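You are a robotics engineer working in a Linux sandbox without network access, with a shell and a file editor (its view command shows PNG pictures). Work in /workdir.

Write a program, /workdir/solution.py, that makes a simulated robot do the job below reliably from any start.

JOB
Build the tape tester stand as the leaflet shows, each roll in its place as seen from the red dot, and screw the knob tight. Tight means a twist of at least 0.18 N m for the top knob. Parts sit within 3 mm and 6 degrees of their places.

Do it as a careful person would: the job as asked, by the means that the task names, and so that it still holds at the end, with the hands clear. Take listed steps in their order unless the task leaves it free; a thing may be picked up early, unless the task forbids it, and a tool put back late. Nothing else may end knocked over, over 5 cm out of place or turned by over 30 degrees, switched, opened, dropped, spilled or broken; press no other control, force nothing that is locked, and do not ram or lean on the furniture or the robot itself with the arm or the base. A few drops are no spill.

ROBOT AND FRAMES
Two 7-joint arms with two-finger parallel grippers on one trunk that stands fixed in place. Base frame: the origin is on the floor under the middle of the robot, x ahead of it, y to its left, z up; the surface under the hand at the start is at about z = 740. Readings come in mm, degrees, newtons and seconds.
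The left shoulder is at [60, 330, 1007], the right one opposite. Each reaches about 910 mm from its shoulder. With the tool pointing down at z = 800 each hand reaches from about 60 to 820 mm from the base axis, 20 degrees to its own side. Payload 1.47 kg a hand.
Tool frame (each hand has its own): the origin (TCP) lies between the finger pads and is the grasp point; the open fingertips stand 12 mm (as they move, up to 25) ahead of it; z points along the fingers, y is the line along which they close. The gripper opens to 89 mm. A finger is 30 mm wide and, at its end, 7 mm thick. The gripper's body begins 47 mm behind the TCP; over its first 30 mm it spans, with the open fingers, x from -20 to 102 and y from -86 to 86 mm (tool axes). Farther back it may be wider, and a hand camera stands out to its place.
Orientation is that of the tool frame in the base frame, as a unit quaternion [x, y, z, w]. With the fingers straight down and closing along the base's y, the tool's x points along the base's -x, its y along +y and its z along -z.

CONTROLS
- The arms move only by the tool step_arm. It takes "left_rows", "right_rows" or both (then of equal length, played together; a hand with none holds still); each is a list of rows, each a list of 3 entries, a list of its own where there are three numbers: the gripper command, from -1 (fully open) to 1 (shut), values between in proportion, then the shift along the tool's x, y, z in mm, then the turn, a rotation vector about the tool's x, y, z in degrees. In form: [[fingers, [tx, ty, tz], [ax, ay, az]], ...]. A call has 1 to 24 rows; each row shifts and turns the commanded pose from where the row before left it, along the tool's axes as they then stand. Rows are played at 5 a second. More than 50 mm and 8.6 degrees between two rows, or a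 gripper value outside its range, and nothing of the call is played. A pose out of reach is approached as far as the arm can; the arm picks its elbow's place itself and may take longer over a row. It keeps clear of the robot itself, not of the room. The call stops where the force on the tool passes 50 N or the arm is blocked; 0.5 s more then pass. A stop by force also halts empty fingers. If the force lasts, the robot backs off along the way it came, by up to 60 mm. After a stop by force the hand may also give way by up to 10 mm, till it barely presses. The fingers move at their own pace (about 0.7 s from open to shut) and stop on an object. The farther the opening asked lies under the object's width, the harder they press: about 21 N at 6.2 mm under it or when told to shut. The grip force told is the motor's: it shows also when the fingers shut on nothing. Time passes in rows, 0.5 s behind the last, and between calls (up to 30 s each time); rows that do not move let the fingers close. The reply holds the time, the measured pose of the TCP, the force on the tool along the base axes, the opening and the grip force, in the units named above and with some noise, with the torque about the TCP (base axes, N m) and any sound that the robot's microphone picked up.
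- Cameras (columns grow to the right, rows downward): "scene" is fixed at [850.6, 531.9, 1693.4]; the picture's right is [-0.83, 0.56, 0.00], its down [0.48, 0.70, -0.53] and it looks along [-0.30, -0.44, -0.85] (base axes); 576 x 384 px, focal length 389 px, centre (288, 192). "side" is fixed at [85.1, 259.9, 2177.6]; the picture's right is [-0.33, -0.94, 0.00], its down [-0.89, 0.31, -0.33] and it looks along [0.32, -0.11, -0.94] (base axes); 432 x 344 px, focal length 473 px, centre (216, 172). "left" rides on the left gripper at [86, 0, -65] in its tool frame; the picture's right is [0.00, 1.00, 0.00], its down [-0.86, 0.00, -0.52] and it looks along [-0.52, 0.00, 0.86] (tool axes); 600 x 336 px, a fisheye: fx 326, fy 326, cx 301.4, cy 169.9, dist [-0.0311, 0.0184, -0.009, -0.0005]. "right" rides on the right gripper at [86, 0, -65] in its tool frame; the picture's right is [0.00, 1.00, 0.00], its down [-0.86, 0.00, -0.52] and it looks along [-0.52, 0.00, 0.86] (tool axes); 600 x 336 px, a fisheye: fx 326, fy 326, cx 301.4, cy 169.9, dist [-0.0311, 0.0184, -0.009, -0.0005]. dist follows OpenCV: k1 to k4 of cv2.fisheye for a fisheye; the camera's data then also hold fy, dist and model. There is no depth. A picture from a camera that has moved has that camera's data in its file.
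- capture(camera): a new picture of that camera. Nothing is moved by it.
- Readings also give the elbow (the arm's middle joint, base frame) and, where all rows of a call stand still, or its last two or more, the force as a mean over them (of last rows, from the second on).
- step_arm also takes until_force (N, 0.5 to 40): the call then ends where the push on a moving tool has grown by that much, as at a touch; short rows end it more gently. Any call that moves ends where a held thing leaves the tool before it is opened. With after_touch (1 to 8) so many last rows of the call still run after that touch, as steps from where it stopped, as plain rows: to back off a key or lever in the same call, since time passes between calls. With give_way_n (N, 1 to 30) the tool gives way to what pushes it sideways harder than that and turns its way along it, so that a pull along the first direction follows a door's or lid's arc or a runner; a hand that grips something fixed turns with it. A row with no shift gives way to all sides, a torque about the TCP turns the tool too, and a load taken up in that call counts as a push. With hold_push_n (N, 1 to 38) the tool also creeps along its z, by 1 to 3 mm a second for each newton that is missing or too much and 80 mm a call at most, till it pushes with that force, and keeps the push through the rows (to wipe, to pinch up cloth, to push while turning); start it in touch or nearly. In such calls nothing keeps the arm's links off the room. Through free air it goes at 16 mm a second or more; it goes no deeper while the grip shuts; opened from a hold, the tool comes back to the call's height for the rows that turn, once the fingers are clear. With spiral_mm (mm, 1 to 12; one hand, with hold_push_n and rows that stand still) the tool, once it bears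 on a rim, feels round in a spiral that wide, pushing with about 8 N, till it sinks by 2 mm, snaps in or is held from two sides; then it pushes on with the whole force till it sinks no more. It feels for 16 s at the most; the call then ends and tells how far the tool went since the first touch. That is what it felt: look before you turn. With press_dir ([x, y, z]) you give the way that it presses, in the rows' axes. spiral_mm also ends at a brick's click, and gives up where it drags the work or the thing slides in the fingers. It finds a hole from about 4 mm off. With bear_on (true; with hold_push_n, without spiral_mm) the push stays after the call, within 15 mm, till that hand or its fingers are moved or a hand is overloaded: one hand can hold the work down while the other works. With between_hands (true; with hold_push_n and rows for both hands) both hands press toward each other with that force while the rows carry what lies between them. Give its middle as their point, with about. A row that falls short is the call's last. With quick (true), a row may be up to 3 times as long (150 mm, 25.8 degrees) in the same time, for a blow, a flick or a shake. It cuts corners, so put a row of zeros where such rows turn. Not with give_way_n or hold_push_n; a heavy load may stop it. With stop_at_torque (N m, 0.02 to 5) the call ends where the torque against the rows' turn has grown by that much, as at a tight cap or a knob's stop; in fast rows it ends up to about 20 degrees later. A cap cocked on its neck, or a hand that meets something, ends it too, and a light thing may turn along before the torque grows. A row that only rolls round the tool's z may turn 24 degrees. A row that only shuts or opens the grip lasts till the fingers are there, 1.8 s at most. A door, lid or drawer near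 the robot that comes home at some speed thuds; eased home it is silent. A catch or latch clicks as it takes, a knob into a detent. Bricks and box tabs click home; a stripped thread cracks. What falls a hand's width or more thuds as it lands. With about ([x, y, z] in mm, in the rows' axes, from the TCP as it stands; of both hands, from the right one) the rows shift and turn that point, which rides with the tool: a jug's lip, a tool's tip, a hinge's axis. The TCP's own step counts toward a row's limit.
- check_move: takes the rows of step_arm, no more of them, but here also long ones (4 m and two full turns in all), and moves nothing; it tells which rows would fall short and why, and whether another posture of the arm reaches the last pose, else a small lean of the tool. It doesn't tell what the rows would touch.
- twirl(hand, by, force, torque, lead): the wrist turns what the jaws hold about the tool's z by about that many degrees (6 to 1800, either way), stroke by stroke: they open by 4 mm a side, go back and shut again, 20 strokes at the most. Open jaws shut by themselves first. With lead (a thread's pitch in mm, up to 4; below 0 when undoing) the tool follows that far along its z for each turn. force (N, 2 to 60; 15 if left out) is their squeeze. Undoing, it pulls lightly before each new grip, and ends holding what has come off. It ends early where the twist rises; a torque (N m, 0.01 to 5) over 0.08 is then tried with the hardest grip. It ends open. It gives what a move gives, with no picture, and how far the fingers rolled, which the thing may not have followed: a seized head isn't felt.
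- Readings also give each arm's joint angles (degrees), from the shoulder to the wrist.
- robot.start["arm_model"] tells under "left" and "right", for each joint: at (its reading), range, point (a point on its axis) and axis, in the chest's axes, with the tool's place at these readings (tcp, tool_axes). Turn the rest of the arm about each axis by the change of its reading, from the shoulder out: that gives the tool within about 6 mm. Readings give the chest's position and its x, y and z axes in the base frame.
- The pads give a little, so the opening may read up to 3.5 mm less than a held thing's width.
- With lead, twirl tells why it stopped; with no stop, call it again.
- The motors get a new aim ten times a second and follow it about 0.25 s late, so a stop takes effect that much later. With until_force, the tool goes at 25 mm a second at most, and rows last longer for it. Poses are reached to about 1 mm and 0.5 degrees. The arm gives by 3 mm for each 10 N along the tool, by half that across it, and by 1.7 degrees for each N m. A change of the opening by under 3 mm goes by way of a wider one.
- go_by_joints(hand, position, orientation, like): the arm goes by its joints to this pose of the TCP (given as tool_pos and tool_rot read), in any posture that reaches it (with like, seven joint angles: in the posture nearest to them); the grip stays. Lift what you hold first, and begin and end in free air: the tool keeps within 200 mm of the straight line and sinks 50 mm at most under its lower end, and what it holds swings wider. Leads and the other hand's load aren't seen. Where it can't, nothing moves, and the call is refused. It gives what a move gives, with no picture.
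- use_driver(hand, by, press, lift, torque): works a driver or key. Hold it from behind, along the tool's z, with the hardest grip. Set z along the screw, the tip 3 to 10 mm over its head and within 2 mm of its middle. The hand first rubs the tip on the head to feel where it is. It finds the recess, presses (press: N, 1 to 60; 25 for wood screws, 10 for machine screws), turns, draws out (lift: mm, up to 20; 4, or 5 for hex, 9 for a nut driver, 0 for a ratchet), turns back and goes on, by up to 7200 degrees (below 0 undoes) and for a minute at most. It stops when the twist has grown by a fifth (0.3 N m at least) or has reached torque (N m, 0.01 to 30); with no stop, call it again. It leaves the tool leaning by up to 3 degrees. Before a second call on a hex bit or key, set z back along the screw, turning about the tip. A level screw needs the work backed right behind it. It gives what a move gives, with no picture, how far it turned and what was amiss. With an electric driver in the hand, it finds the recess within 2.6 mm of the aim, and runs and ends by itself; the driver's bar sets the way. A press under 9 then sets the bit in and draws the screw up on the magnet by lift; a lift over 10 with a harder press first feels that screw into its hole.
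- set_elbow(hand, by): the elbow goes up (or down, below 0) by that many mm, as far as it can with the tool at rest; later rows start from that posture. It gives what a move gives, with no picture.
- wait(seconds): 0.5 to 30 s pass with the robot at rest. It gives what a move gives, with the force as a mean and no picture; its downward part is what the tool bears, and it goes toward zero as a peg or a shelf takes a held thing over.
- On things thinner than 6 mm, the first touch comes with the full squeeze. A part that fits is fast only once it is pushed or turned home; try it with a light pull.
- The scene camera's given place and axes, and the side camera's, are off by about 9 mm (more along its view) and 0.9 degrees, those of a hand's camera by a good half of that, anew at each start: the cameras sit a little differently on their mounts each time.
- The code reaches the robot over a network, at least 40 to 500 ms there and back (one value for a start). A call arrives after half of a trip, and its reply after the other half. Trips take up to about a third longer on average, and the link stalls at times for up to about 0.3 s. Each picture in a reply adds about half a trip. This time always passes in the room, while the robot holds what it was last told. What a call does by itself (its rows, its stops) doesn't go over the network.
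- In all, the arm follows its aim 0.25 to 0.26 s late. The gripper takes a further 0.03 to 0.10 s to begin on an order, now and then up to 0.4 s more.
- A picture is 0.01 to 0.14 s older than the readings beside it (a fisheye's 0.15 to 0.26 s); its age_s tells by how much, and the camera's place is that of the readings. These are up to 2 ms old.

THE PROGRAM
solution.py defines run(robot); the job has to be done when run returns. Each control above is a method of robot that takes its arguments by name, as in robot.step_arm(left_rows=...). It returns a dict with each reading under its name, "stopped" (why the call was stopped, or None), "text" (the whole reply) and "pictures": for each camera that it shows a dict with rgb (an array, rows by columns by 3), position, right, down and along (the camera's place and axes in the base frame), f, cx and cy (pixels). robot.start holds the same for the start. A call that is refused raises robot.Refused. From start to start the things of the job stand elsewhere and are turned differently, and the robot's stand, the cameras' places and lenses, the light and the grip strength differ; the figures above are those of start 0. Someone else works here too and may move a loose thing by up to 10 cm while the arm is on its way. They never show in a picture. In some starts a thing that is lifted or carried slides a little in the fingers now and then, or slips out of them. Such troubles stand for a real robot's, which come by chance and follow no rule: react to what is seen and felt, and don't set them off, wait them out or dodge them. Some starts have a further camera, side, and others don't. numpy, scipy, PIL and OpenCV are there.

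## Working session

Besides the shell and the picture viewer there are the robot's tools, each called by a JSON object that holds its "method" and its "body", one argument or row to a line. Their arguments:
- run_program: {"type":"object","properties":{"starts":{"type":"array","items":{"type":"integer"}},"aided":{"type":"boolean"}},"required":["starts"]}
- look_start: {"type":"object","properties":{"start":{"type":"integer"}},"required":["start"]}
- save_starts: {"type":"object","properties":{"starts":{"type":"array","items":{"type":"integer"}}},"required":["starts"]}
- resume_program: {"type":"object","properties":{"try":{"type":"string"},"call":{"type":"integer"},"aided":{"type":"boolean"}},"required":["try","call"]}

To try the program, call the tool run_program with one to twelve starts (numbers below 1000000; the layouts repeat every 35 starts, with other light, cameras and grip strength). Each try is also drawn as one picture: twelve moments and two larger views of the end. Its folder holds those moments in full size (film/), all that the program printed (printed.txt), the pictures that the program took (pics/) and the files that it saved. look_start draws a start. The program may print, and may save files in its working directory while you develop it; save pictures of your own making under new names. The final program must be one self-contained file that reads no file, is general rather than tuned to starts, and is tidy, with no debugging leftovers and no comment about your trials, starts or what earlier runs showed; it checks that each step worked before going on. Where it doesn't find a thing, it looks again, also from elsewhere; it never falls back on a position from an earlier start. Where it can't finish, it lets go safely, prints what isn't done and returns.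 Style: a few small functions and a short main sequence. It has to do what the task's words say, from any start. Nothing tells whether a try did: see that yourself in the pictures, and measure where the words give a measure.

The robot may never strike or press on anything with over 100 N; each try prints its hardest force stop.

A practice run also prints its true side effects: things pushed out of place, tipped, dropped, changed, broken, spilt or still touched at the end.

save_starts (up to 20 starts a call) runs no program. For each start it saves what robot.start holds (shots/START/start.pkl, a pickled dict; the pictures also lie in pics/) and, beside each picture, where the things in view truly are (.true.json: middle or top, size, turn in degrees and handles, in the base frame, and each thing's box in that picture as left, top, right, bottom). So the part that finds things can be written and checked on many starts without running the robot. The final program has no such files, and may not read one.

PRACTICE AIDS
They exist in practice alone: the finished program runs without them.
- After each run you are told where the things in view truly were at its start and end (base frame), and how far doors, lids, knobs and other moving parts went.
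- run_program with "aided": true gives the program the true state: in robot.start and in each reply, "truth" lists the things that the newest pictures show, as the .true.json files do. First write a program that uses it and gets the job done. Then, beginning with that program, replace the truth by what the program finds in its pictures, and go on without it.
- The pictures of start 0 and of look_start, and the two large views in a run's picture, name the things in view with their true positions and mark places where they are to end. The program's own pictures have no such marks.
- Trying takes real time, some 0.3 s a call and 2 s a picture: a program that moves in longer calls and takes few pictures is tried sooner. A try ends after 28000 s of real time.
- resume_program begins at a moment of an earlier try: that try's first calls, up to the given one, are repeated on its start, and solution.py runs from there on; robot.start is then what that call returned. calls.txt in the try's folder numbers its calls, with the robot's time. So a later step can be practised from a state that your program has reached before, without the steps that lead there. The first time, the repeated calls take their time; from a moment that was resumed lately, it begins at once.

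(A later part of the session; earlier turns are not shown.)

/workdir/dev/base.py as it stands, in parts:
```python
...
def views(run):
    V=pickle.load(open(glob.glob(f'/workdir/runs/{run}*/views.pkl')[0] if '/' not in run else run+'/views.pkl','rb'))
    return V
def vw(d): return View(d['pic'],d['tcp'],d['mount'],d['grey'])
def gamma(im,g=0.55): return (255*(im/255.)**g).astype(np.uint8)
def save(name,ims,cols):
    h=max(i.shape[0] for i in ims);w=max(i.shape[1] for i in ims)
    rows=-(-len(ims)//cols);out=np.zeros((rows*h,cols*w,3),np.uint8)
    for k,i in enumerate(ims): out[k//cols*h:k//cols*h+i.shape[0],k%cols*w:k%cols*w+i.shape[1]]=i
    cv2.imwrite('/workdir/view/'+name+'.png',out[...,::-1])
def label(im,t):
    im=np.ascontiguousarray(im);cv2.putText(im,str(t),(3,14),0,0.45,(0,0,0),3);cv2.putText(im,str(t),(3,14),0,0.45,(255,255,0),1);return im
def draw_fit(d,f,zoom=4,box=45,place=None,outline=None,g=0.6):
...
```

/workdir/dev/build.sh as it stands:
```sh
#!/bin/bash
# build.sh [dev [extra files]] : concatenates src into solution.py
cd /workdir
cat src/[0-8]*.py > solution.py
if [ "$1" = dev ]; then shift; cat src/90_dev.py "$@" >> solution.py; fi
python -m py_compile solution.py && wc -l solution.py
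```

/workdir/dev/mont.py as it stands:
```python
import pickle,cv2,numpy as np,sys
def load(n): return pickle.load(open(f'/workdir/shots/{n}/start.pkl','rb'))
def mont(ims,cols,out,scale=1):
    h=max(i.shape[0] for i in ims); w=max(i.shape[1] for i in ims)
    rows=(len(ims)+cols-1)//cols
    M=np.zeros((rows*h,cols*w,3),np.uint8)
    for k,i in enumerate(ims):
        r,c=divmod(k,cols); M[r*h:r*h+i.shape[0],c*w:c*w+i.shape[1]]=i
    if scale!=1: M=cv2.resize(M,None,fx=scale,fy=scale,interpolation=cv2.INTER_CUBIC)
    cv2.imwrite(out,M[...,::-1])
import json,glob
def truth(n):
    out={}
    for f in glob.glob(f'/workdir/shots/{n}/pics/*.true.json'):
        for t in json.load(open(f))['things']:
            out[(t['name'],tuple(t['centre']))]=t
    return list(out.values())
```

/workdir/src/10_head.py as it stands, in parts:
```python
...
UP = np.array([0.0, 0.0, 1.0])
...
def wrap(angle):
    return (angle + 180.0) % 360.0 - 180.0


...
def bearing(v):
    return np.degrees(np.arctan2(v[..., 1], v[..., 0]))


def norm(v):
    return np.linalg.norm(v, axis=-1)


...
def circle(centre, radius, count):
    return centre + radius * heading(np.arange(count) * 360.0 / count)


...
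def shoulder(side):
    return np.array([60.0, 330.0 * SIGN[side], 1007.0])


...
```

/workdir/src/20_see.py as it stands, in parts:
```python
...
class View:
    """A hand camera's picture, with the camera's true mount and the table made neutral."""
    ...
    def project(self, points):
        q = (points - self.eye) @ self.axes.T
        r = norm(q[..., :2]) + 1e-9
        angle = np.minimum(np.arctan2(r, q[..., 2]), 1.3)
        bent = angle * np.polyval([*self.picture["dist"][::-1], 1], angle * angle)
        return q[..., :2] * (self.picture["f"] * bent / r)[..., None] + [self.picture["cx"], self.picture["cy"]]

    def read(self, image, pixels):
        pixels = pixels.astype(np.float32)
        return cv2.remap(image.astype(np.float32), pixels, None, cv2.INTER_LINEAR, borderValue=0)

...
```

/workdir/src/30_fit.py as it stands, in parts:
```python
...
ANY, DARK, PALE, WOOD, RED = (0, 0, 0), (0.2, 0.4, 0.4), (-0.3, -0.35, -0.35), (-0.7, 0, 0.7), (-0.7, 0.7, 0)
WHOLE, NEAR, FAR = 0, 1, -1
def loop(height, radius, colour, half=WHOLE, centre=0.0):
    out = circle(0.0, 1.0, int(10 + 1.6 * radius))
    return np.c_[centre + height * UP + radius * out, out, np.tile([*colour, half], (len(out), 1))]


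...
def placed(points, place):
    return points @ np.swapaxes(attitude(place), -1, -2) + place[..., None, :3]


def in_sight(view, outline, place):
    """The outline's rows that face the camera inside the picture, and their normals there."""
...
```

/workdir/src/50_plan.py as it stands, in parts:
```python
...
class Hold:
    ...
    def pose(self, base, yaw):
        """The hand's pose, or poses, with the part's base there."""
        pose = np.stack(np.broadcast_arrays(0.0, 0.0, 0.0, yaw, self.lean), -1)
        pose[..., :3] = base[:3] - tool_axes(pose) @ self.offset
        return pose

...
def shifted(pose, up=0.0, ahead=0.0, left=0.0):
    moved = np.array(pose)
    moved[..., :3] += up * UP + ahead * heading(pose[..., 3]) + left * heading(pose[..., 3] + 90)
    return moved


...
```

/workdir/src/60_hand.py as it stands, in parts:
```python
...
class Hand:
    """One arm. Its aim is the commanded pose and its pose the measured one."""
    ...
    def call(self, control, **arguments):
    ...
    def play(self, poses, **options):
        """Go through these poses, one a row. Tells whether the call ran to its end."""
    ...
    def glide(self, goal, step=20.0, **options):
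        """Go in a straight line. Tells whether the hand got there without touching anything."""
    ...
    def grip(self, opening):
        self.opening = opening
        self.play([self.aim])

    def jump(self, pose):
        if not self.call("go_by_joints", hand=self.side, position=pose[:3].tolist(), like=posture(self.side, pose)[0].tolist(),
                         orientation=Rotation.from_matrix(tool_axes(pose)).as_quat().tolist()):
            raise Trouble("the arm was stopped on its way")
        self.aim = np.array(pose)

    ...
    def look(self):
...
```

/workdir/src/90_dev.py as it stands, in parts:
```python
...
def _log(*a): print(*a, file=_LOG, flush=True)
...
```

View /workdir/runs/013_start1/film.png

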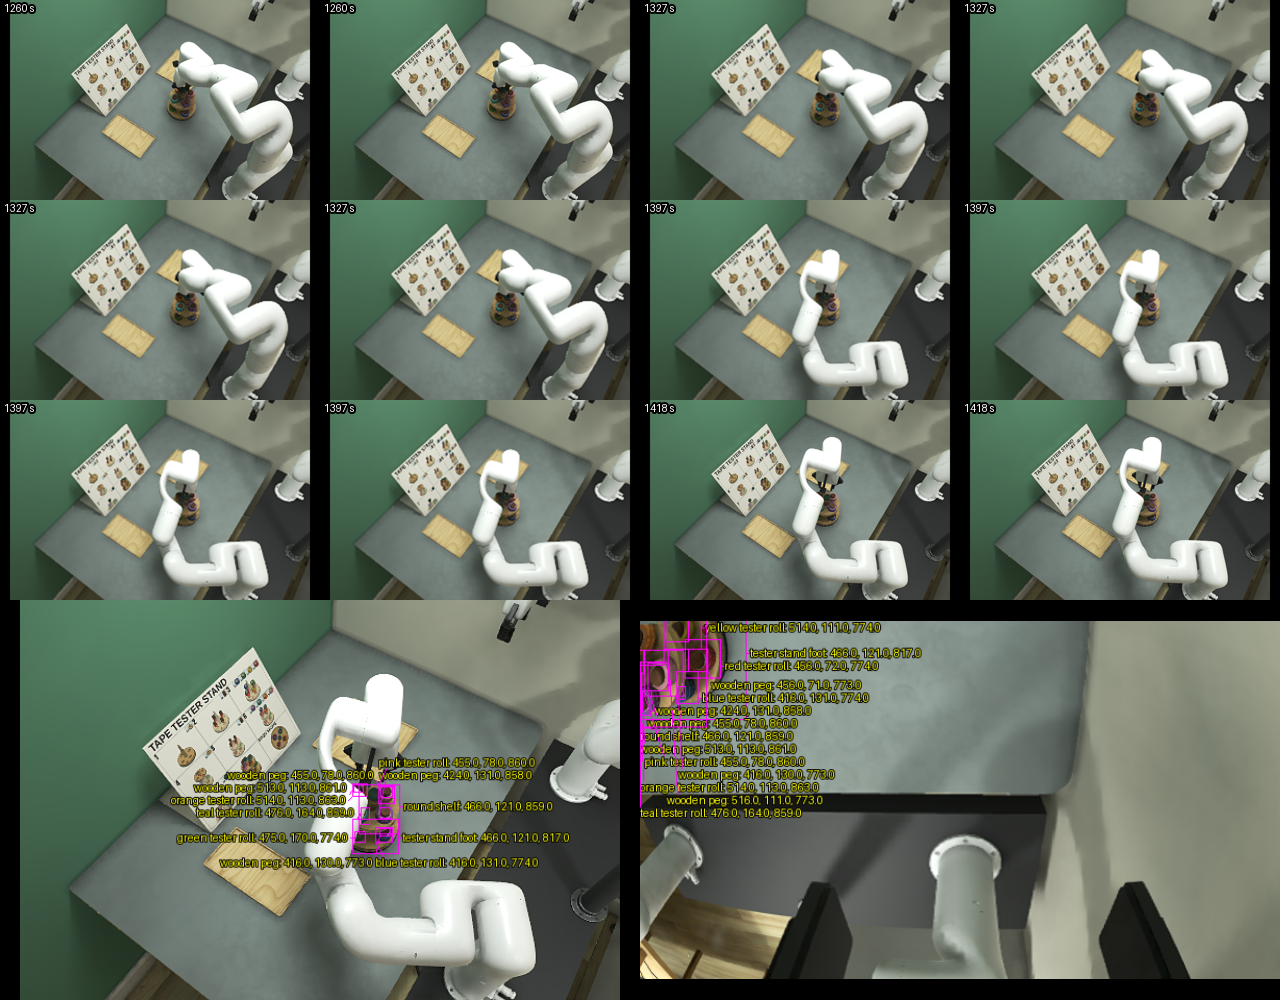

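```bash
cd /workdir
cat > /tmp/x1.py <<'E'

def _run(robot):
    h = Hand(robot, "left"); h.opening = 0
    st = _pk.loads(base64.b64decode(_B)); h.mount = st["hands"]["left"]["mount"]; h.grey = st["hands"]["left"]["grey"]
    def roll(by, step, **o):
        n = int(np.ceil(abs(by) / step))
        return h.play([h.aim + [0, 0, 0, by * (k + 1) / n, 0] for k in range(n)], **o)
    def twist(n=4):
        t = []
        for _ in range(n):
            h.call("wait", seconds=0.5); t.append(h.reply["left_torque"][2])
        _log("X   Tw", t, round(np.mean(t), 3), h.reply["left_force"]); return np.mean(t)
    def show(tag): _log("X", tag, h.reply["time_s"], h.pose.round(1), h.width, h.reply["left_force"], h.reply["left_torque"], h.reply["stopped"], [l for l in h.reply["text"].split("\n") if not l.startswith(("left_", "right_", "chest", "time", "left joints", "stopped"))])
    az = bearing(h.pose[:3] - shoulder("left"))
    for k in range(4):
        h.call("twirl", hand="left", by=1080, force=15, torque=0.08, lead=1.25); show("twirl"); h.look()
        if h.reply["stopped"]: break
    h.aim = h.pose.copy(); h.opening = 44
    roll(wrap(az + 100 - h.aim[3]) % 360, 23); show("back"); twist(4)
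    h.grip(0); show("shut"); total = 0
    if abs(h.width - 31) < 3:
      for k in range(16):
        roll(-8, 4, hold_push_n=14, bear_on=True); total += 8; show(f"slow {total}"); twist(3)
        if k % 4 == 3: h.look()
    h.grip(50); show("open"); h.look()
    h.play([shifted(h.aim, 10 * k) for k in range(1, 9)]); show("up")
    for yaw, lean, back, z in ((az, 0, 0, 1000), (az, 30, 60, 985), (az + 60, 60, 70, 900), (az + 60, 85, 70, 880), (az + 60, 60, 70, 985)):
        try:
            h.jump(shifted(np.array([498, 101, z, yaw, lean]), 0, -back - 60 * (z < 950))); h.look()
        except Trouble as t: _log("X", t)
E
dev/build.sh dev /tmp/b.py /tmp/x1.py
```

```text
1212 solution.py
```

{"method": "resume_program", "body": {
  "try": "011_start1",
  "call": 731
}}

```text
start 1: the program ran to its end; ended at 1323 s after 37 calls; force stops 0; side effects: none; picture: runs/014_start1/film.png
truly, at the start (base frame, mm): tester stand foot middle [504.0, 101.0, 817.0], turned 10.0 degrees; wooden peg middle [395.0, 281.0, 759.0], turned 174.0 degrees; red tester roll middle [346.0, -186.0, 750.0], turned 29.0 degrees; wooden peg middle [661.0, 432.0, 763.0], turned -124.0 degrees; yellow tester roll middle [759.0, 99.0, 750.0], turned 108.0 degrees; wooden peg middle [592.0, 311.0, 759.0], turned 43.0 degrees; green tester roll middle [555.0, 237.0, 750.0], turned -157.0 degrees; wooden peg middle [891.0, 440.0, 759.0], turned -72.0 degrees; blue tester roll middle [839.0, -145.0, 750.0], turned -59.0 degrees; round shelf middle [695.0, 229.0, 765.0], turned -91.0 degrees; wooden peg middle [459.0, 379.0, 759.0], turned -172.0 degrees; pink tester roll middle [624.0, -52.0, 754.0], turned -16.0 degrees; wooden peg middle [595.0, 543.0, 759.0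], turned 20.0 degrees; orange tester roll middle [533.0, -304.0, 750.0], turned -110.0 degrees; wooden peg middle [696.0, 120.0, 759.0], turned 98.0 degrees; teal tester roll middle [560.0, -61.0, 754.0], turned -90.0 degrees
truly, at the end (base frame, mm): tester stand foot middle [498.0, 101.0, 817.0], turned 9.0 degrees; wooden peg middle [469.0, 60.0, 773.0], turned -96.0 degrees; red tester roll middle [468.0, 61.0, 774.0], turned 39.0 degrees; wooden peg middle [528.0, 141.0, 773.0], turned 76.0 degrees; yellow tester roll middle [538.0, 72.0, 774.0], turned -114.0 degrees; wooden peg middle [463.0, 126.0, 858.0], turned -65.0 degrees; green tester roll middle [528.0, 140.0, 774.0], turned 172.0 degrees; wooden peg middle [473.0, 65.0, 858.0], turned -12.0 degrees; blue tester roll middle [457.0, 132.0, 774.0], turned -70.0 degrees; round shelf middle [498.0, 101.0, 859.0], turned -170.0 degrees; wooden peg middle [535.0, 75.0, 858.0], turned 90.0 degrees; pink tester roll middle [474.0, 66.0, 859.0], turned -46.0 degrees; wooden peg middle [457.0, 131.0, 773.0], turned -42.0 degrees; orange tester roll middle [536.0, 75.0, 859.0], turned -81.0 degrees; wooden peg middle [539.0, 71.0, 773.0], turned -103.0 degrees; teal tester roll middle [523.0, 138.0, 859.0], turned -169.0 degrees
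```

```bash
cd /workdir; grep "^X" runs/014_start1/log.txt | sed -E 's/ +/ /g; s/None \[\]//' | cut -c1-400; tail -2 runs/014_start1/log.txt | cut -c1-250
```

```text
X twirl 1281.2 [500.5 100.5 922.5 -0.3 -0.3] 0.2 [0.5, -0.6, -0.2] [0.01, -0.02, -0.01] the grip shut on nothing ['heard: thud', 'fingers rolled: 150.0', 'strokes: 2']
X twirl 1284.7 [500.5 100.5 922.5 -0.3 -0.3] 0.2 [-0.4, -0.1, 0.3] [-0.01, 0.0, -0.01] the jaws are shut, and hold nothing ['fingers rolled: 0.0', 'strokes: 0']
X twirl 1288.2 [500.5 100.5 922.5 -0.3 -0.3] 0.2 [-0.3, -0.5, -0.7] [0.0, -0.01, -0.02] the jaws are shut, and hold nothing ['fingers rolled: 0.0', 'strokes: 0']
X twirl 1291.6 [500.5 100.5 922.5 -0.3 -0.3] 0.2 [-0.8, 0.0, -0.2] [0.02, 0.01, -0.02] the jaws are shut, and hold nothing ['fingers rolled: 0.0', 'strokes: 0']
X back 1294.4 [500.3 100.4 922.9 72.8 -0.5] 43.7 [0.5, -0.7, 0.4] [0.01, 0.0, -0.03] 
X Tw [0.02, -0.02, -0.03, 0.01] -0.005 [0.0, -0.2, -0.5]
X shut 1300.1 [500.4 100.4 923. 72.5 -0.5] 0.0 [0.6, -1.0, 0.0] [0.03, -0.01, -0.01] 
X open 1301.4 [500.4 100.4 923. 72.5 -0.5] 50.4 [-0.3, 0.1, 0.1] [0.0, 0.01, 0.0] 
X up 1304.9 [ 500.7 100.3 1002.7 72.5 -0.5] 50.4 [1.2, -0.1, 0.1] [0.03, 0.01, 0.03] 
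#36 1322.3 l wait  at [439.5  63.5 985.1  31.9  60. ] e [0.6 0.  0.1] w 50.4 F [-0.2, 0.4, -0.1]  
END real 43 cpu 1
```

```bash
cd /workdir && cat > /tmp/a.py <<'E'
exec(open('/workdir/dev/base.py').read())
V=views('014');ims=[label(gamma(V[n]['pic']['rgb'],0.8),n) for n in (3,5,6,7,8,9) if n<len(V)]
W=views('011')
for n in (59,60): ims.append(label(draw_fit(W[n],W[n]['fits'][2],1,0),n))
save('a',ims,2)
E
python /tmp/a.py
```

```text
(no output)
```

View /workdir/view/a.png

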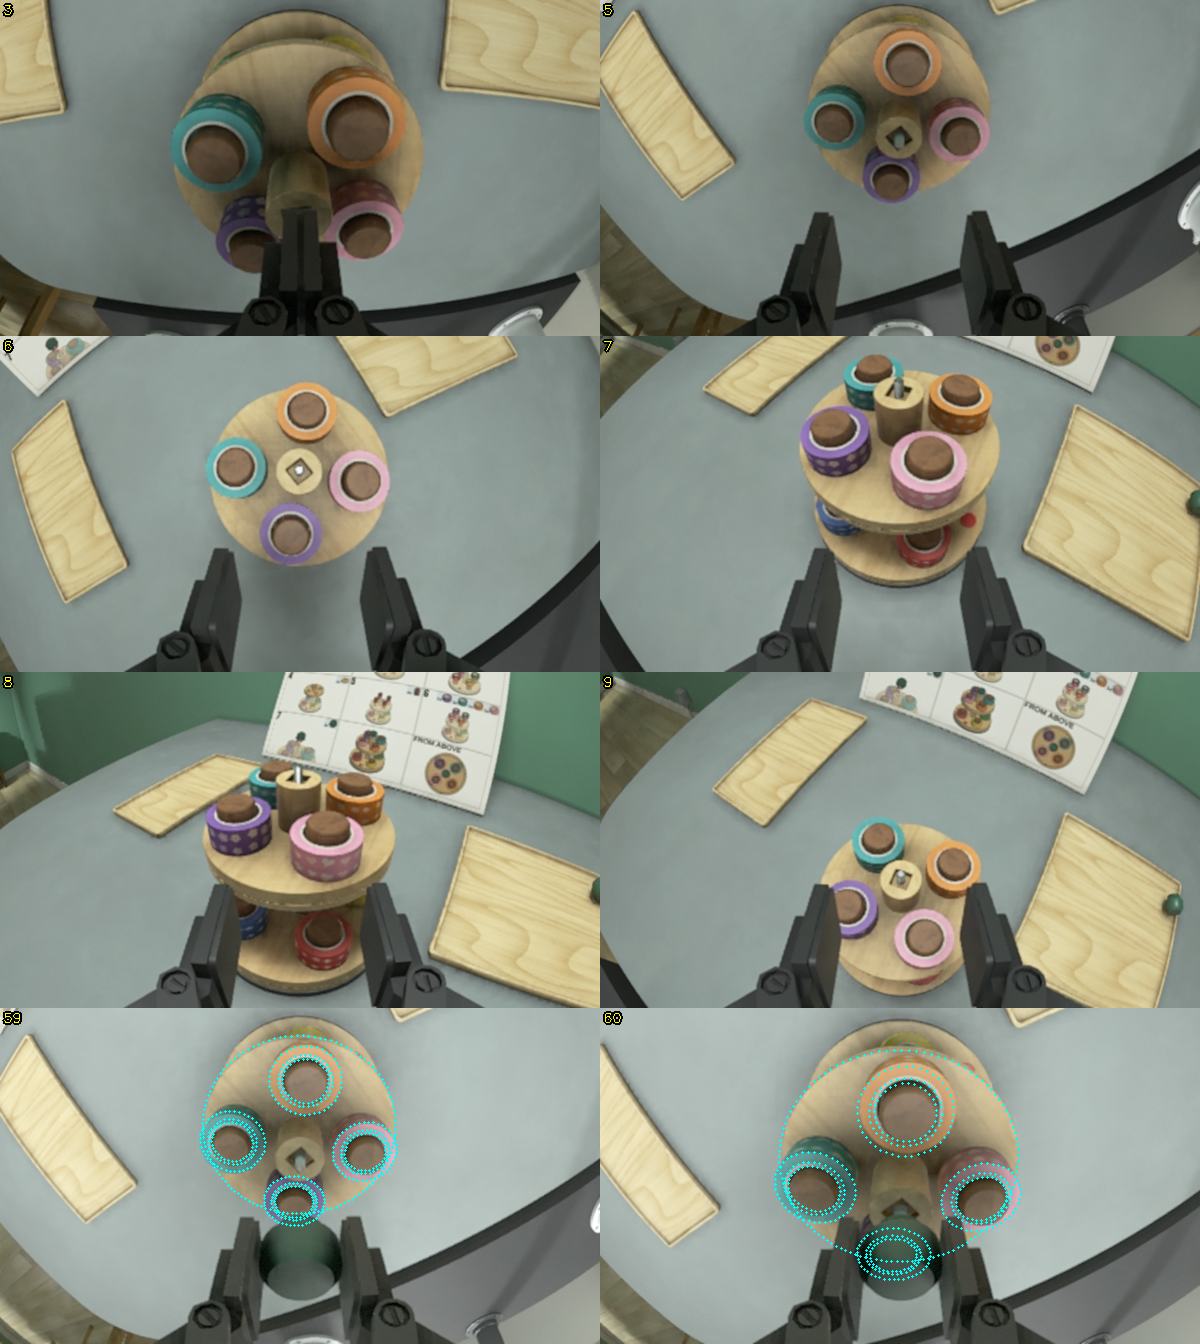

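```bash
cd /workdir && cat > /tmp/a.py <<'E'
exec(open('/workdir/dev/base.py').read())
def crop(d,c,b,z):
    c=np.clip(np.round(c).astype(int),b,[600-b,336-b]);im=d['pic']['rgb'][c[1]-b:c[1]+b,c[0]-b:c[0]+b]
    return gamma(cv2.resize(np.ascontiguousarray(im),None,fx=z,fy=z,interpolation=cv2.INTER_CUBIC),0.5)
W=views('011');X=views('014');ims=[]
ims.append(crop(W[59],[300,255],55,4))
ims.append(crop(W[62],[300,240],55,4))
ims.append(crop(W[64],[300,185],44,5))
ims.append(crop(X[9],[572,232],22,10))
ims.append(crop(X[8],[298,112],22,10))
ims.append(crop(X[6],[299,135],31,7))
S=pickle.load(open('runs/008_start1/shots.pkl','rb'))
v=vw(X[8]); ims.append(crop(X[8],[290,70],22,10))
for n in range(6,14):
    d=views('009')[n];v=vw(d);p=v.project(np.array([677,49,753.]));print(n,p,d['pose'])
    if 30<p[0]<570 and 30<p[1]<300 and len(ims)<12: ims.append(label(crop(d,p,27,8),n))
save('a',ims,4)
E
python /tmp/a.py
```

```text
6 [235.92 189.56] [ 485.9   100.1   985.1  -171.02   -9.79]
7 [412.73 202.98] [497.5  121.3  985.2  114.24  -0.03]
8 [565.68  59.9 ] [378.4  153.9  915.2   44.31  24.93]
9 [344.65  26.42] [552.3  -23.8  915.1   44.2   24.89]
10 [271.11 -80.61] [523.1   94.5  985.4  -25.65   0.09]
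11 [412.21 167.92] [493.7  118.3  985.2  117.52  -9.9 ]
12 [463.72  21.59] [518.3  113.8  984.6   42.82  -0.21]
13 [129.25  85.22] [500.8   80.5  985.4  -97.38  -0.09]
```

View /workdir/view/a.png

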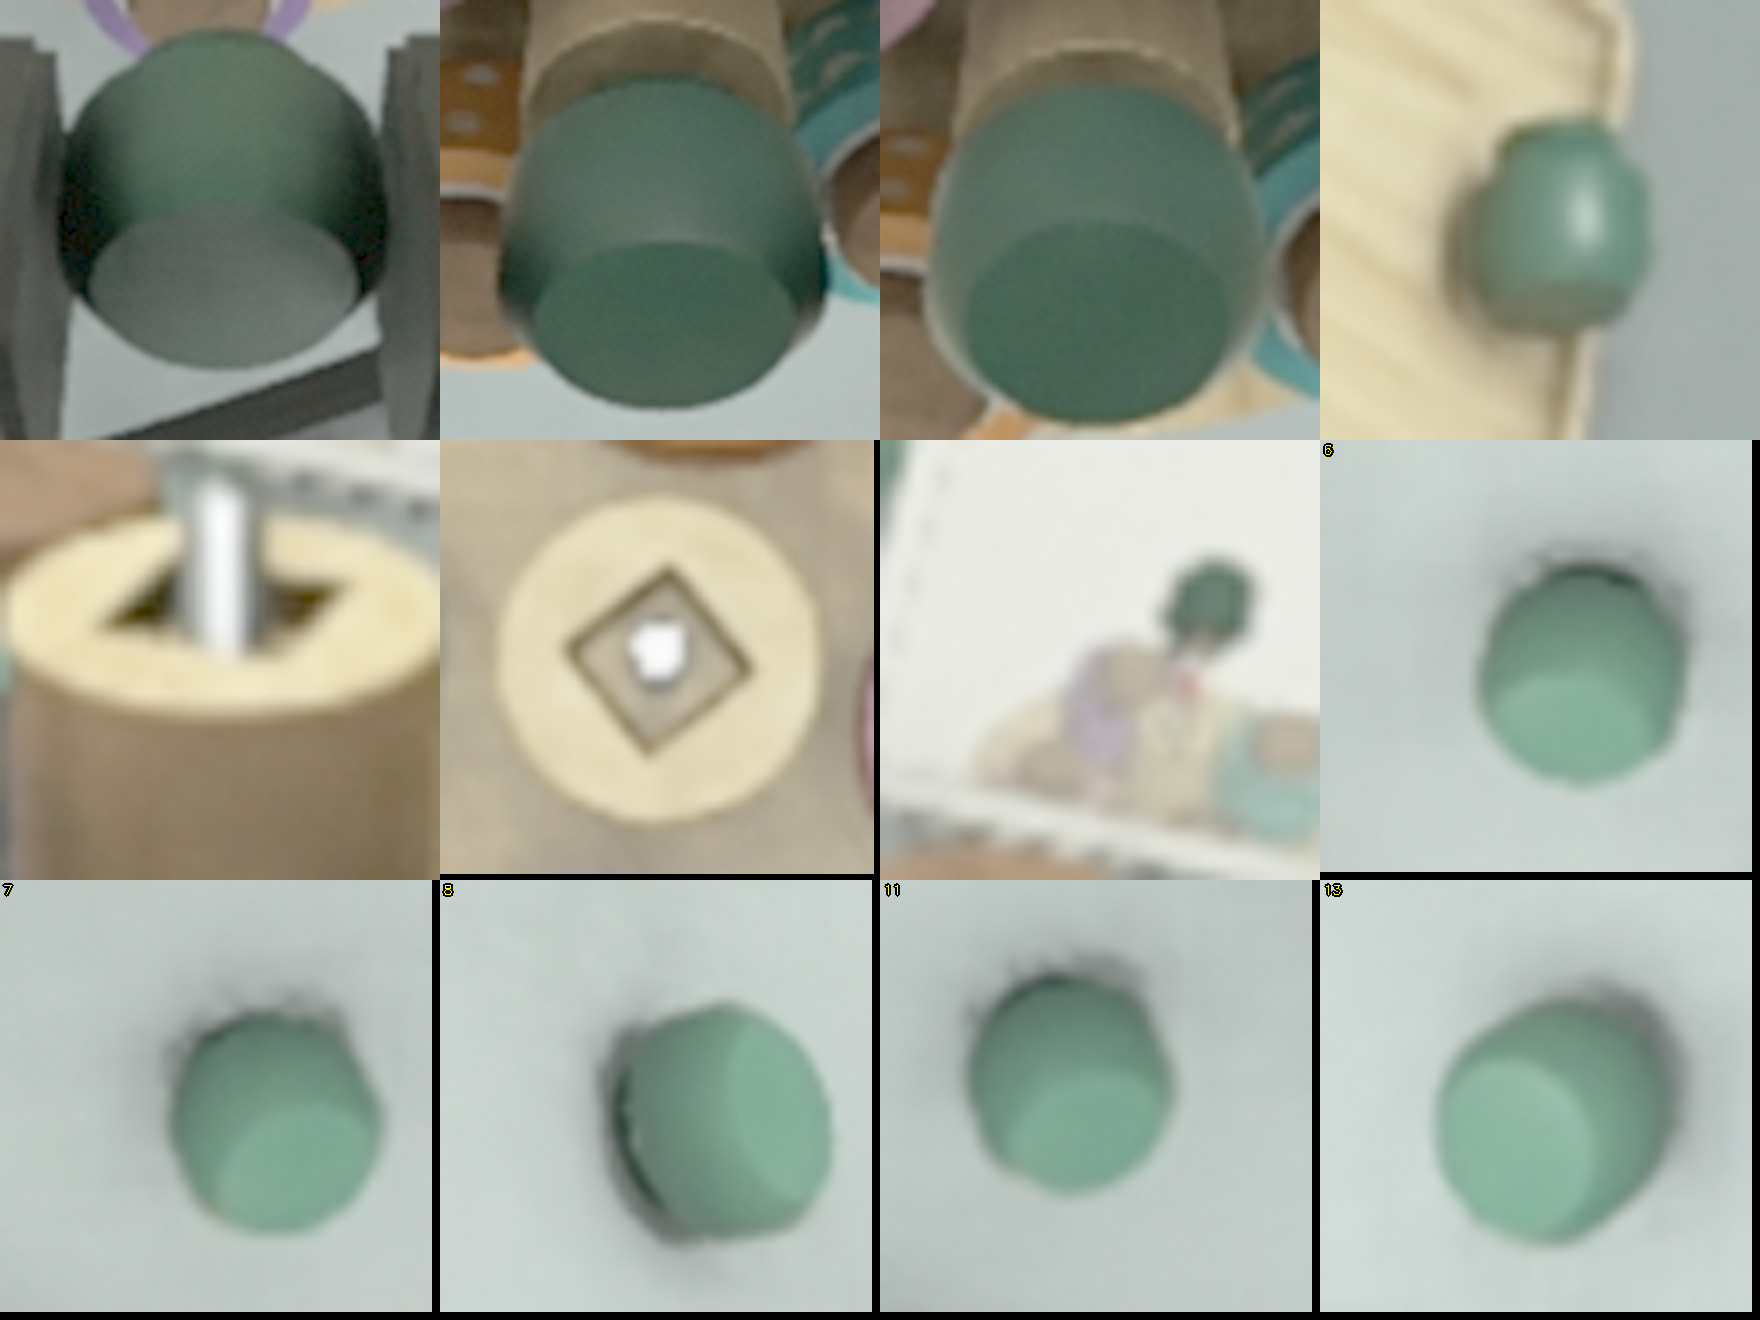

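```bash
cd /workdir && cat > /tmp/a.py <<'E'
exec(open('/workdir/dev/base.py').read())
from scipy.optimize import minimize
A=views('009');W=views('011')
mount={'left':W[59]['mount'],'right':[d for d in W if d['side']=='right'][0]['mount']}
D=[A[n] for n in (6,7,8,11,13)]+[W[n] for n in (37,41,42,49,50,53,57,58)]
Vs=[View(d['pic'],d['tcp'],mount[d['side']],d['grey']) for d in D]
def green(v):
    c=v.rgb+0.05; return np.clip((c[...,1]/c[...,0]-1.03)/0.2,0,1)
# top circle
def top_cost(u):
    s=0
    for v in Vs:
        p=np.array([u[0],u[1],740,0,0,0]);o=loop(u[3],u[2],ANY);o=np.vstack([np.c_[circle(u[3]*UP,u[2],60),circle(0.,1.,60),np.zeros((60,4))]])
        o,n=in_sight(v,o,p);px=v.project(placed(o[:,:3],p))
        a,b=(np.log(v.read(v.rgb,(px+k*n)[None])+.1) for k in (1.2,-1.2));s+=np.sqrt(norm(a-b)).mean()
    return -s
r=min((minimize(top_cost,[677,49,r0,h0],method='Nelder-Mead',options=dict(initial_simplex=np.array([677,49,r0,h0])+np.vstack([np.zeros(4),np.eye(4)*.6]))) for r0 in (11,12) for h0 in (26,27,28)),key=lambda r:r.fun);print(r.x,r.fun)
x,y,rt,ht=r.x
# silhouette: per height, the largest radius whose ring stays inside the green mask in all views
V2=Vs+[vw(W[59])];cent=[np.array([x,y,740.])]*len(Vs)
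for h in np.arange(0,28,1.5):
    out=[]
    for v,c in zip(Vs,cent):
        g=green(v);rs=np.arange(8,20,.1)
        ring=v.project(c+h*UP+rs[:,None,None]*circle(0.,1.,72));val=gaussian_filter1d(v.read(g,ring),1.5,axis=1,mode='wrap')
        side=val.min(1);out.append(rs[np.argmax(side<0.25)])
    print(h,np.round(out,1))
ims=[]
for d,v in list(zip(D,Vs)):
    o=np.vstack([loop(ht,rt,ANY),loop(19,16,ANY),loop(0,10,ANY,NEAR)])
    d=dict(d,mount=mount[d['side']]);near=norm(v.eye-cent[0])<200
    ims.append(draw_fit(d,{},4 if near else 8,50 if near else 25,np.array([x,y,740,0,0,0]),o,0.5))
save('a',[ims[k] for k in (0,2,4,5,6,7,11,12)],4)
E
python /tmp/a.py
```

```text
[676.57  49.31  11.99  26.28] -8.631683349609375
0.0 [ 9.8 10.5 11.5  9.7 11.4 12.8 11.9 12.2 12.  11.2 11.4 12.2 11.8]
1.5 [11.3 11.7 13.2 11.  12.2 13.2 12.6 12.9 12.8 13.  12.1 13.  12.8]
3.0 [12.7 13.  14.2 12.2 13.1 13.6 13.4 13.7 13.6 13.6 12.9 13.7 13.5]
4.5 [13.7 14.1 15.2 13.3 13.8 14.  14.2 14.4 14.4 14.5 13.6 14.5 14.2]
6.0 [14.6 15.  15.6 14.1 14.4 14.4 15.  14.9 15.2 15.4 14.3 15.2 15. ]
7.5 [15.4 15.7 15.8 14.9 14.9 14.8 15.1 15.1 15.6 15.5 15.  15.7 15.2]
9.0 [16.  16.2 16.  15.5 15.3 15.2 15.1 15.3 15.8 15.7 15.4 15.8 15.4]
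10.5 [16.2 16.6 16.2 15.8 15.5 15.3 15.1 15.4 15.8 15.8 15.6 15.9 15.5]
12.0 [16.2 16.8 16.3 15.9 15.7 15.4 15.1 15.5 15.8 15.9 15.6 15.9 15.5]
13.5 [16.4 17.  16.3 16.  15.8 15.5 15.1 15.6 15.7 16.  15.7 15.8 15.6]
15.0 [16.5 17.1 16.4 16.1 15.9 15.5 15.1 15.8 15.7 14.6 15.7 15.6 15.8]
16.5 [16.7 17.1 16.4 16.1 15.9 15.6 15.  14.6 15.6 13.4 15.8 15.4 15.8]
18.0 [16.7 17.1 16.5 16.1 15.9 15.6 14.9 15.9 15.3 11.9 15.8 15.1 15.8]
19.5 [16.6 17.  16.4 16.  15.9 15.6 14.7 14.8 15.  10.8 15.8 14.8 15.6]
21.0 [16.4 16.6 16.1 15.4 15.8 15.6 14.4 13.8 14.6  9.5 15.7 14.4 14.6]
22.5 [16.2 16.1 15.5 14.6 15.4 15.2 14.1 13.  14.1  8.8 15.1 14.  13.9]
24.0 [15.7 15.5 14.8 13.7 14.5 14.7 13.7 11.9 13.6  8.4 14.5 13.5 12.9]
25.5 [14.9 14.7 14.2 12.9 13.5 14.1 12.6 11.3 12.5  8.2 13.8 12.6 11.9]
27.0 [13.6 13.6 13.1 12.1 12.4 13.6 11.4 10.6 11.3  8.5 13.  11.4 11. ]
```

View /workdir/view/a.png

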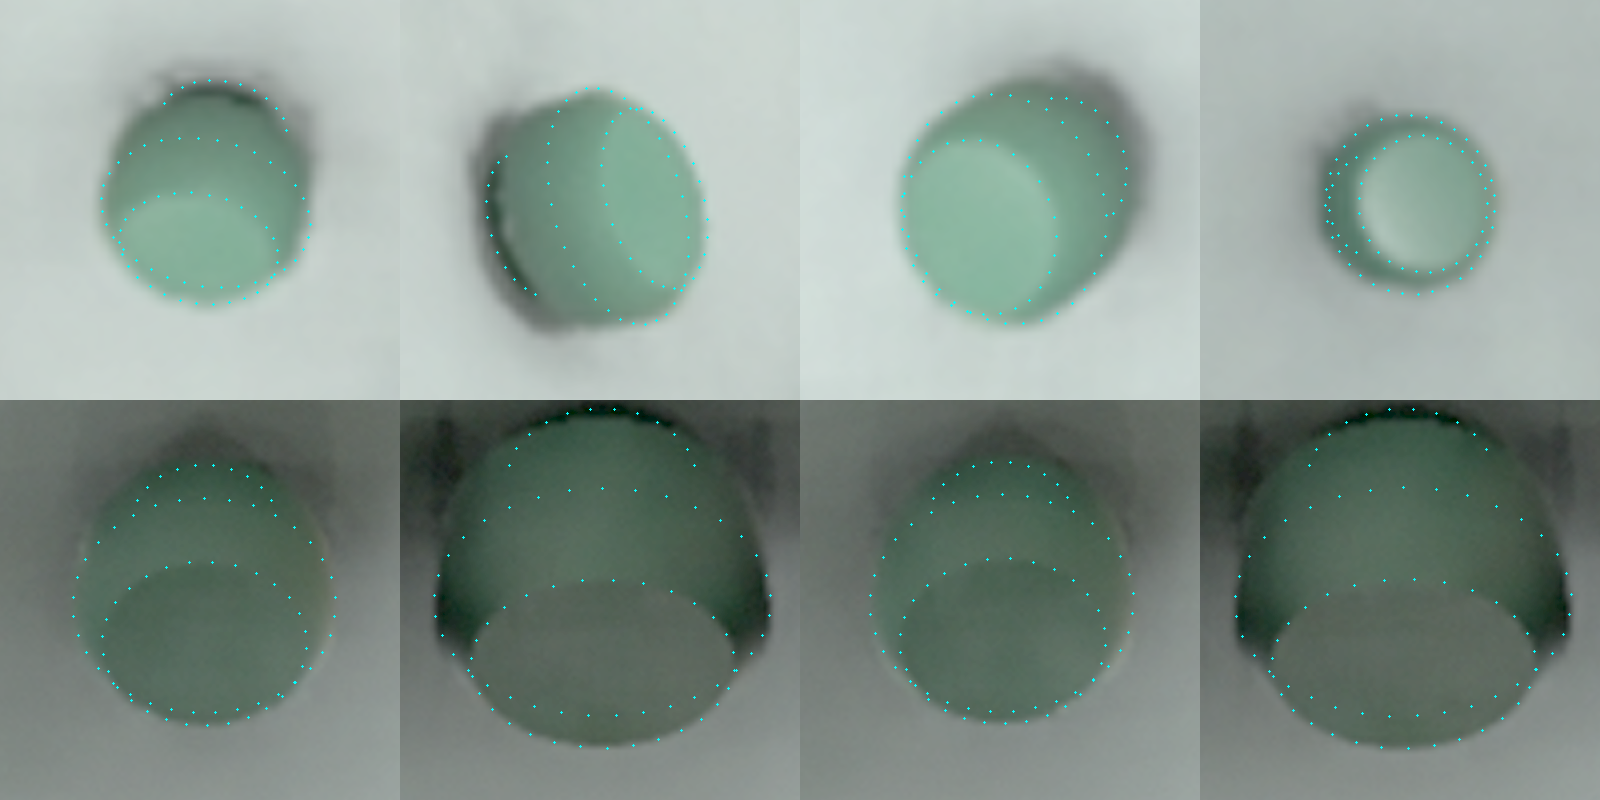

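```bash
cd /workdir
python - <<'E'
s=open('/tmp/x1.py').read()
s=s.replace('''    for k in range(4):
        h.call("twirl", hand="left", by=1080, force=15, torque=0.08, lead=1.25)''','''    roll(-150, 10, hold_push_n=5); show("start")
    for k in range(3):
        h.call("twirl", hand="left", by=1080, force=15, torque=0.08, lead=1.0)''')
s=s[:s.index('    for yaw, lean, back, z in')]+'    h.look()\n'
open('/tmp/x1.py','w').write(s)
E
dev/build.sh dev /tmp/b.py /tmp/x1.py
```

```text
1210 solution.py
```

{"method": "resume_program", "body": {
  "try": "011_start1",
  "call": 731
}}

```text
start 1: the program ran to its end; ended at 1514 s after 94 calls; force stops 0; side effects: none; picture: runs/015_start1/film.png
truly, at the start (base frame, mm): tester stand foot middle [504.0, 101.0, 817.0], turned 10.0 degrees; wooden peg middle [395.0, 281.0, 759.0], turned 174.0 degrees; red tester roll middle [346.0, -186.0, 750.0], turned 29.0 degrees; wooden peg middle [661.0, 432.0, 763.0], turned -124.0 degrees; yellow tester roll middle [759.0, 99.0, 750.0], turned 108.0 degrees; wooden peg middle [592.0, 311.0, 759.0], turned 43.0 degrees; green tester roll middle [555.0, 237.0, 750.0], turned -157.0 degrees; wooden peg middle [891.0, 440.0, 759.0], turned -72.0 degrees; blue tester roll middle [839.0, -145.0, 750.0], turned -59.0 degrees; round shelf middle [695.0, 229.0, 765.0], turned -91.0 degrees; wooden peg middle [459.0, 379.0, 759.0], turned -172.0 degrees; pink tester roll middle [624.0, -52.0, 754.0], turned -16.0 degrees; wooden peg middle [595.0, 543.0, 759.0], turned 20.0 degrees; orange tester roll middle [533.0, -304.0, 750.0], turned -110.0 degrees; wooden peg middle [696.0, 120.0, 759.0], turned 98.0 degrees; teal tester roll middle [560.0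, -61.0, 754.0], turned -90.0 degrees
truly, at the end (base frame, mm): tester stand foot middle [500.0, 101.0, 817.0], turned 7.0 degrees; wooden peg middle [470.0, 61.0, 773.0], turned -97.0 degrees; red tester roll middle [469.0, 62.0, 774.0], turned 37.0 degrees; wooden peg middle [531.0, 141.0, 773.0], turned 75.0 degrees; yellow tester roll middle [539.0, 71.0, 774.0], turned -115.0 degrees; wooden peg middle [465.0, 127.0, 858.0], turned -66.0 degrees; green tester roll middle [531.0, 140.0, 774.0], turned 170.0 degrees; wooden peg middle [471.0, 65.0, 861.0], turned -17.0 degrees; blue tester roll middle [460.0, 133.0, 774.0], turned -71.0 degrees; round shelf middle [500.0, 101.0, 859.0], turned -172.0 degrees; wooden peg middle [536.0, 74.0, 858.0], turned 89.0 degrees; pink tester roll middle [471.0, 65.0, 862.0], turned -48.0 degrees; wooden peg middle [460.0, 133.0, 773.0], turned -43.0 degrees; orange tester roll middle [537.0, 74.0, 859.0], turned -83.0 degrees; wooden peg middle [540.0, 70.0, 773.0], turned -105.0 degrees; teal tester roll middle [528.0, 138.0, 860.0], turned -171.0 degrees
```

```bash
cd /workdir; grep "^X" runs/015_start1/log.txt | sed -E 's/ +/ /g; s/None \[\]//' | cut -c1-400; tail -2 runs/015_start1/log.txt | cut -c1-250
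```

```text
X start 1264.9 [ 499.6 100.7 922.5 -179.7 0.5] 32.1 [-5.4, 2.0, 5.6] [0.06, 0.12, 0.01] 
X twirl 1325.0 [498.4 101.3 919.3 179.5 -0.2] 48.0 [-0.7, 0.8, -1.0] [0.0, -0.02, 0.0] None ['fingers rolled: 900.0', 'strokes: 6']
X twirl 1387.4 [499.4 102. 917.7 178.7 -0.5] 48.0 [0.4, 0.0, 0.2] [0.0, 0.04, 0.03] None ['fingers rolled: 900.0', 'strokes: 6']
X twirl 1422.9 [498.4 101.9 916.4 -5.3 0.6] 47.7 [0.2, -0.5, 0.4] [-0.01, 0.01, 0.02] the twist at the wrist rose to the torque asked for ['fingers rolled: 235.0', 'strokes: 4']
X back 1425.8 [498.6 101.7 916.3 72.8 0.6] 43.6 [-0.3, 0.1, -0.2] [0.03, 0.01, 0.02] 
X Tw [-0.01, -0.01, -0.02, 0.0] -0.01 [0.6, -0.2, -0.6]
X shut 1431.4 [498.9 101.9 916.4 72.4 0.6] 32.0 [1.2, -0.6, 0.6] [-0.05, -0.03, 0.02] 
X slow 8 1432.4 [498.7 101.8 915.4 64.8 0.3] 32.0 [-5.7, 4.0, 12.2] [0.05, 0.14, 0.06] 
X Tw [0.07, 0.05, 0.04] 0.053 [-3.3, 1.0, 13.2]
X slow 16 1436.8 [499.1 102. 913.4 56.6 0.4] 31.7 [-2.4, 1.0, 10.0] [0.01, 0.05, 0.08] 
X Tw [0.04, 0.02, -0.02] 0.013 [-3.5, 1.0, 12.7]
X slow 24 1441.2 [499.3 101.7 911.4 48.7 0.5] 31.0 [-3.6, 0.9, 11.0] [0.04, 0.09, 0.14] 
X Tw [0.07, 0.07, 0.03] 0.057 [-5.0, 1.8, 13.0]
X slow 32 1445.7 [499.3 101.7 910.5 41.1 0.8] 31.0 [-2.9, 1.6, 11.2] [0.07, 0.11, 0.23] 
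X Tw [0.07, 0.08, 0.07] 0.073 [-5.0, 1.7, 14.2]
X slow 40 1451.6 [499.6 101.8 909.9 32.8 0.8] 31.6 [-3.1, 2.0, 12.1] [0.05, 0.02, 0.2] 
X Tw [0.06, 0.05, 0.04] 0.05 [-3.1, 2.6, 14.3]
X slow 48 1456.1 [500.1 101.9 907.6 24.7 1. ] 31.6 [-3.0, 1.2, 11.3] [-0.02, 0.01, 0.18] 
X Tw [0.05, 0.05, 0.03] 0.043 [-3.0, 2.7, 14.0]
X slow 56 1460.6 [500.5 101.5 905.5 16.8 1.1] 31.2 [0.1, 0.2, 9.8] [-0.04, 0.02, 0.13] 
X Tw [0.05, 0.07, 0.06] 0.06 [-3.1, 1.9, 13.9]
X slow 64 1465.0 [500.8 101.4 903.2 9.1 1.1] 31.8 [0.1, 1.0, 11.0] [0.02, -0.03, 0.26] 
X Tw [0.07, 0.11, 0.09] 0.09 [-1.1, 0.3, 13.3]
X slow 72 1470.8 [500.9 101.2 900.8 0.8 1. ] 31.8 [1.1, 0.0, 10.1] [0.03, -0.01, 0.16] 
X Tw [0.06, 0.08, -0.01] 0.043 [-3.2, 1.7, 13.5]
X slow 80 1475.2 [500.8 101.2 898.6 -7.2 1.3] 30.9 [-0.1, 0.9, 10.3] [0.0, -0.01, 0.1] 
X Tw [0.04, 0.07, -0.01] 0.033 [-1.8, 0.1, 13.7]
X slow 88 1479.6 [501.4 100.6 896.9 -14.9 1.3] 31.0 [-0.1, -0.6, 10.1] [0.02, 0.0, 0.2] 
X Tw [0.11, 0.1, 0.04] 0.083 [-0.5, -0.7, 12.5]
X slow 96 1484.0 [501. 100.8 894.3 -23.3 1.1] 31.0 [-1.5, 0.8, 11.6] [0.02, 0.0, 0.07] 
X Tw [0.05, 0.0, 0.01] 0.02 [-2.6, 1.2, 13.6]
X slow 104 1489.8 [501.6 100.3 893.3 -31.1 1.6] 30.9 [0.1, 0.4, 12.2] [-0.02, 0.04, 0.22] 
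X Tw [0.15, 0.09, 0.04] 0.093 [-1.0, 0.5, 14.7]
X slow 112 1494.2 [501.4 100.2 891.8 -39.2 1.3] 31.0 [-1.2, -1.2, 13.0] [-0.01, 0.02, 0.17] 
X Tw [0.11, 0.07, 0.09] 0.09 [-1.4, 0.2, 14.8]
X slow 120 1498.8 [501.2 99.9 889.5 -47.4 1.5] 31.0 [0.8, -0.5, 10.4] [0.01, 0.03, 0.13] 
X Tw [0.04, 0.0, 0.01] 0.017 [-2.4, -0.7, 14.8]
X slow 128 1503.2 [501.5 99.6 887.6 -55.2 1.4] 30.8 [1.9, -2.7, 10.4] [-0.03, 0.11, 0.22] 
X Tw [0.11, 0.09, 0.06] 0.087 [0.2, -1.4, 14.0]
X open 1509.1 [500.7 100.7 883.6 -55.5 1.4] 52.8 [1.4, -1.8, 7.3] [-0.03, 0.01, 0.08] 
X up 1512.6 [498.2 101.8 957.9 -55.4 0.9] 50.2 [0.0, 0.6, 0.2] [-0.02, 0.0, -0.04] 
#93 1513.7 l wait  at [498.3 101.9 957.9 -55.4   0.9] e [ -0.1   0.  -38.5] w 50.2 F [-0.5, -0.3, -0.9]  
END real 323 cpu 1
```

```bash
cd /workdir && sed -n '732,750p' runs/015_start1/calls.txt | tr '\n' ';'; cat > /tmp/x1.py <<'E'

def _run(robot):
    h = Hand(robot, "left"); h.opening = 44
    st = _pk.loads(base64.b64decode(_B)); h.mount = st["hands"]["left"]["mount"]; h.grey = st["hands"]["left"]["grey"]
    def roll(by, step, **o):
        n = int(np.ceil(abs(by) / step))
        return h.play([h.aim + [0, 0, 0, by * (k + 1) / n, 0] for k in range(n)], **o)
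    def show(tag): _log("X", tag, h.reply["time_s"], h.pose.round(1), h.width, h.reply["left_grasp_force"], h.reply["left_force"], h.reply["left_torque"], (h.reply["stopped"] or "")[:60], [l for l in h.reply["text"].split("\n") if not l.startswith(("left_", "right_", "chest", "time", "left joints", "stopped"))])
    home = h.pose.copy(); h.look()
    for push, limit in ((2, .12), (2, .16), (2, .2), (4, .16), (4, .2), (4, .24), (6, .2), (6, .24), (6, .28), (8, .24), (8, .28), (8, .32)):
        h.grip(0)
        roll(-24, 2, hold_push_n=push, stop_at_torque=limit); show(f"push {push} limit {limit} turned {home[3] - h.pose[3]:.1f}")
        h.grip(44); h.jump(home); h.look()
    h.glide(shifted(h.aim, 70)); h.look()
E
dev/build.sh dev /tmp/b.py /tmp/x1.py
```

```text
732 1264.9 s step_arm;733 1325.0 s twirl;734 1326.1 s wait;735 1326.2 s capture;736 1387.4 s twirl;737 1388.5 s wait;738 1388.6 s capture;739 1422.9 s twirl;740 1424.0 s wait;741 1424.1 s capture;742 1425.8 s step_arm;743 1427.0 s wait;744 1428.1 s wait;745 1429.2 s wait;746 1430.4 s wait;747 1431.4 s step_arm;748 1432.4 s step_arm;749 1433.5 s wait;750 1434.7 s wait;1196 solution.py
```

{"method": "resume_program", "body": {
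  "try": "015_start1",
  "call": 746
}}

```text
start 1: the program ran to its end; ended at 1514 s after 77 calls; force stops 0; side effects: none; picture: runs/016_start1/film.png
truly, at the start (base frame, mm): tester stand foot middle [504.0, 101.0, 817.0], turned 10.0 degrees; wooden peg middle [395.0, 281.0, 759.0], turned 174.0 degrees; red tester roll middle [346.0, -186.0, 750.0], turned 29.0 degrees; wooden peg middle [661.0, 432.0, 763.0], turned -124.0 degrees; yellow tester roll middle [759.0, 99.0, 750.0], turned 108.0 degrees; wooden peg middle [592.0, 311.0, 759.0], turned 43.0 degrees; green tester roll middle [555.0, 237.0, 750.0], turned -157.0 degrees; wooden peg middle [891.0, 440.0, 759.0], turned -72.0 degrees; blue tester roll middle [839.0, -145.0, 750.0], turned -59.0 degrees; round shelf middle [695.0, 229.0, 765.0], turned -91.0 degrees; wooden peg middle [459.0, 379.0, 759.0], turned -172.0 degrees; pink tester roll middle [624.0, -52.0, 754.0], turned -16.0 degrees; wooden peg middle [595.0, 543.0, 759.0], turned 20.0 degrees; orange tester roll middle [533.0, -304.0, 750.0], turned -110.0 degrees; wooden peg middle [696.0, 120.0, 759.0], turned 98.0 degrees; teal tester roll middle [560.0, -61.0, 754.0], turned -90.0 degrees
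truly, at the end (base frame, mm): tester stand foot middle [499.0, 102.0, 817.0], turned 8.0 degrees; wooden peg middle [469.0, 62.0, 773.0], turned -97.0 degrees; red tester roll middle [469.0, 62.0, 774.0], turned 38.0 degrees; wooden peg middle [530.0, 142.0, 773.0], turned 75.0 degrees; yellow tester roll middle [539.0, 72.0, 774.0], turned -115.0 degrees; wooden peg middle [464.0, 127.0, 858.0], turned -66.0 degrees; green tester roll middle [530.0, 141.0, 774.0], turned 171.0 degrees; wooden peg middle [474.0, 67.0, 858.0], turned -13.0 degrees; blue tester roll middle [459.0, 133.0, 774.0], turned -71.0 degrees; round shelf middle [499.0, 102.0, 859.0], turned -171.0 degrees; wooden peg middle [535.0, 76.0, 858.0], turned 90.0 degrees; pink tester roll middle [474.0, 67.0, 859.0], turned -46.0 degrees; wooden peg middle [459.0, 133.0, 773.0], turned -43.0 degrees; orange tester roll middle [536.0, 75.0, 859.0], turned -82.0 degrees; wooden peg middle [540.0, 71.0, 773.0], turned -104.0 degrees; teal tester roll middle [525.0, 138.0, 859.0], turned -170.0 degrees
```

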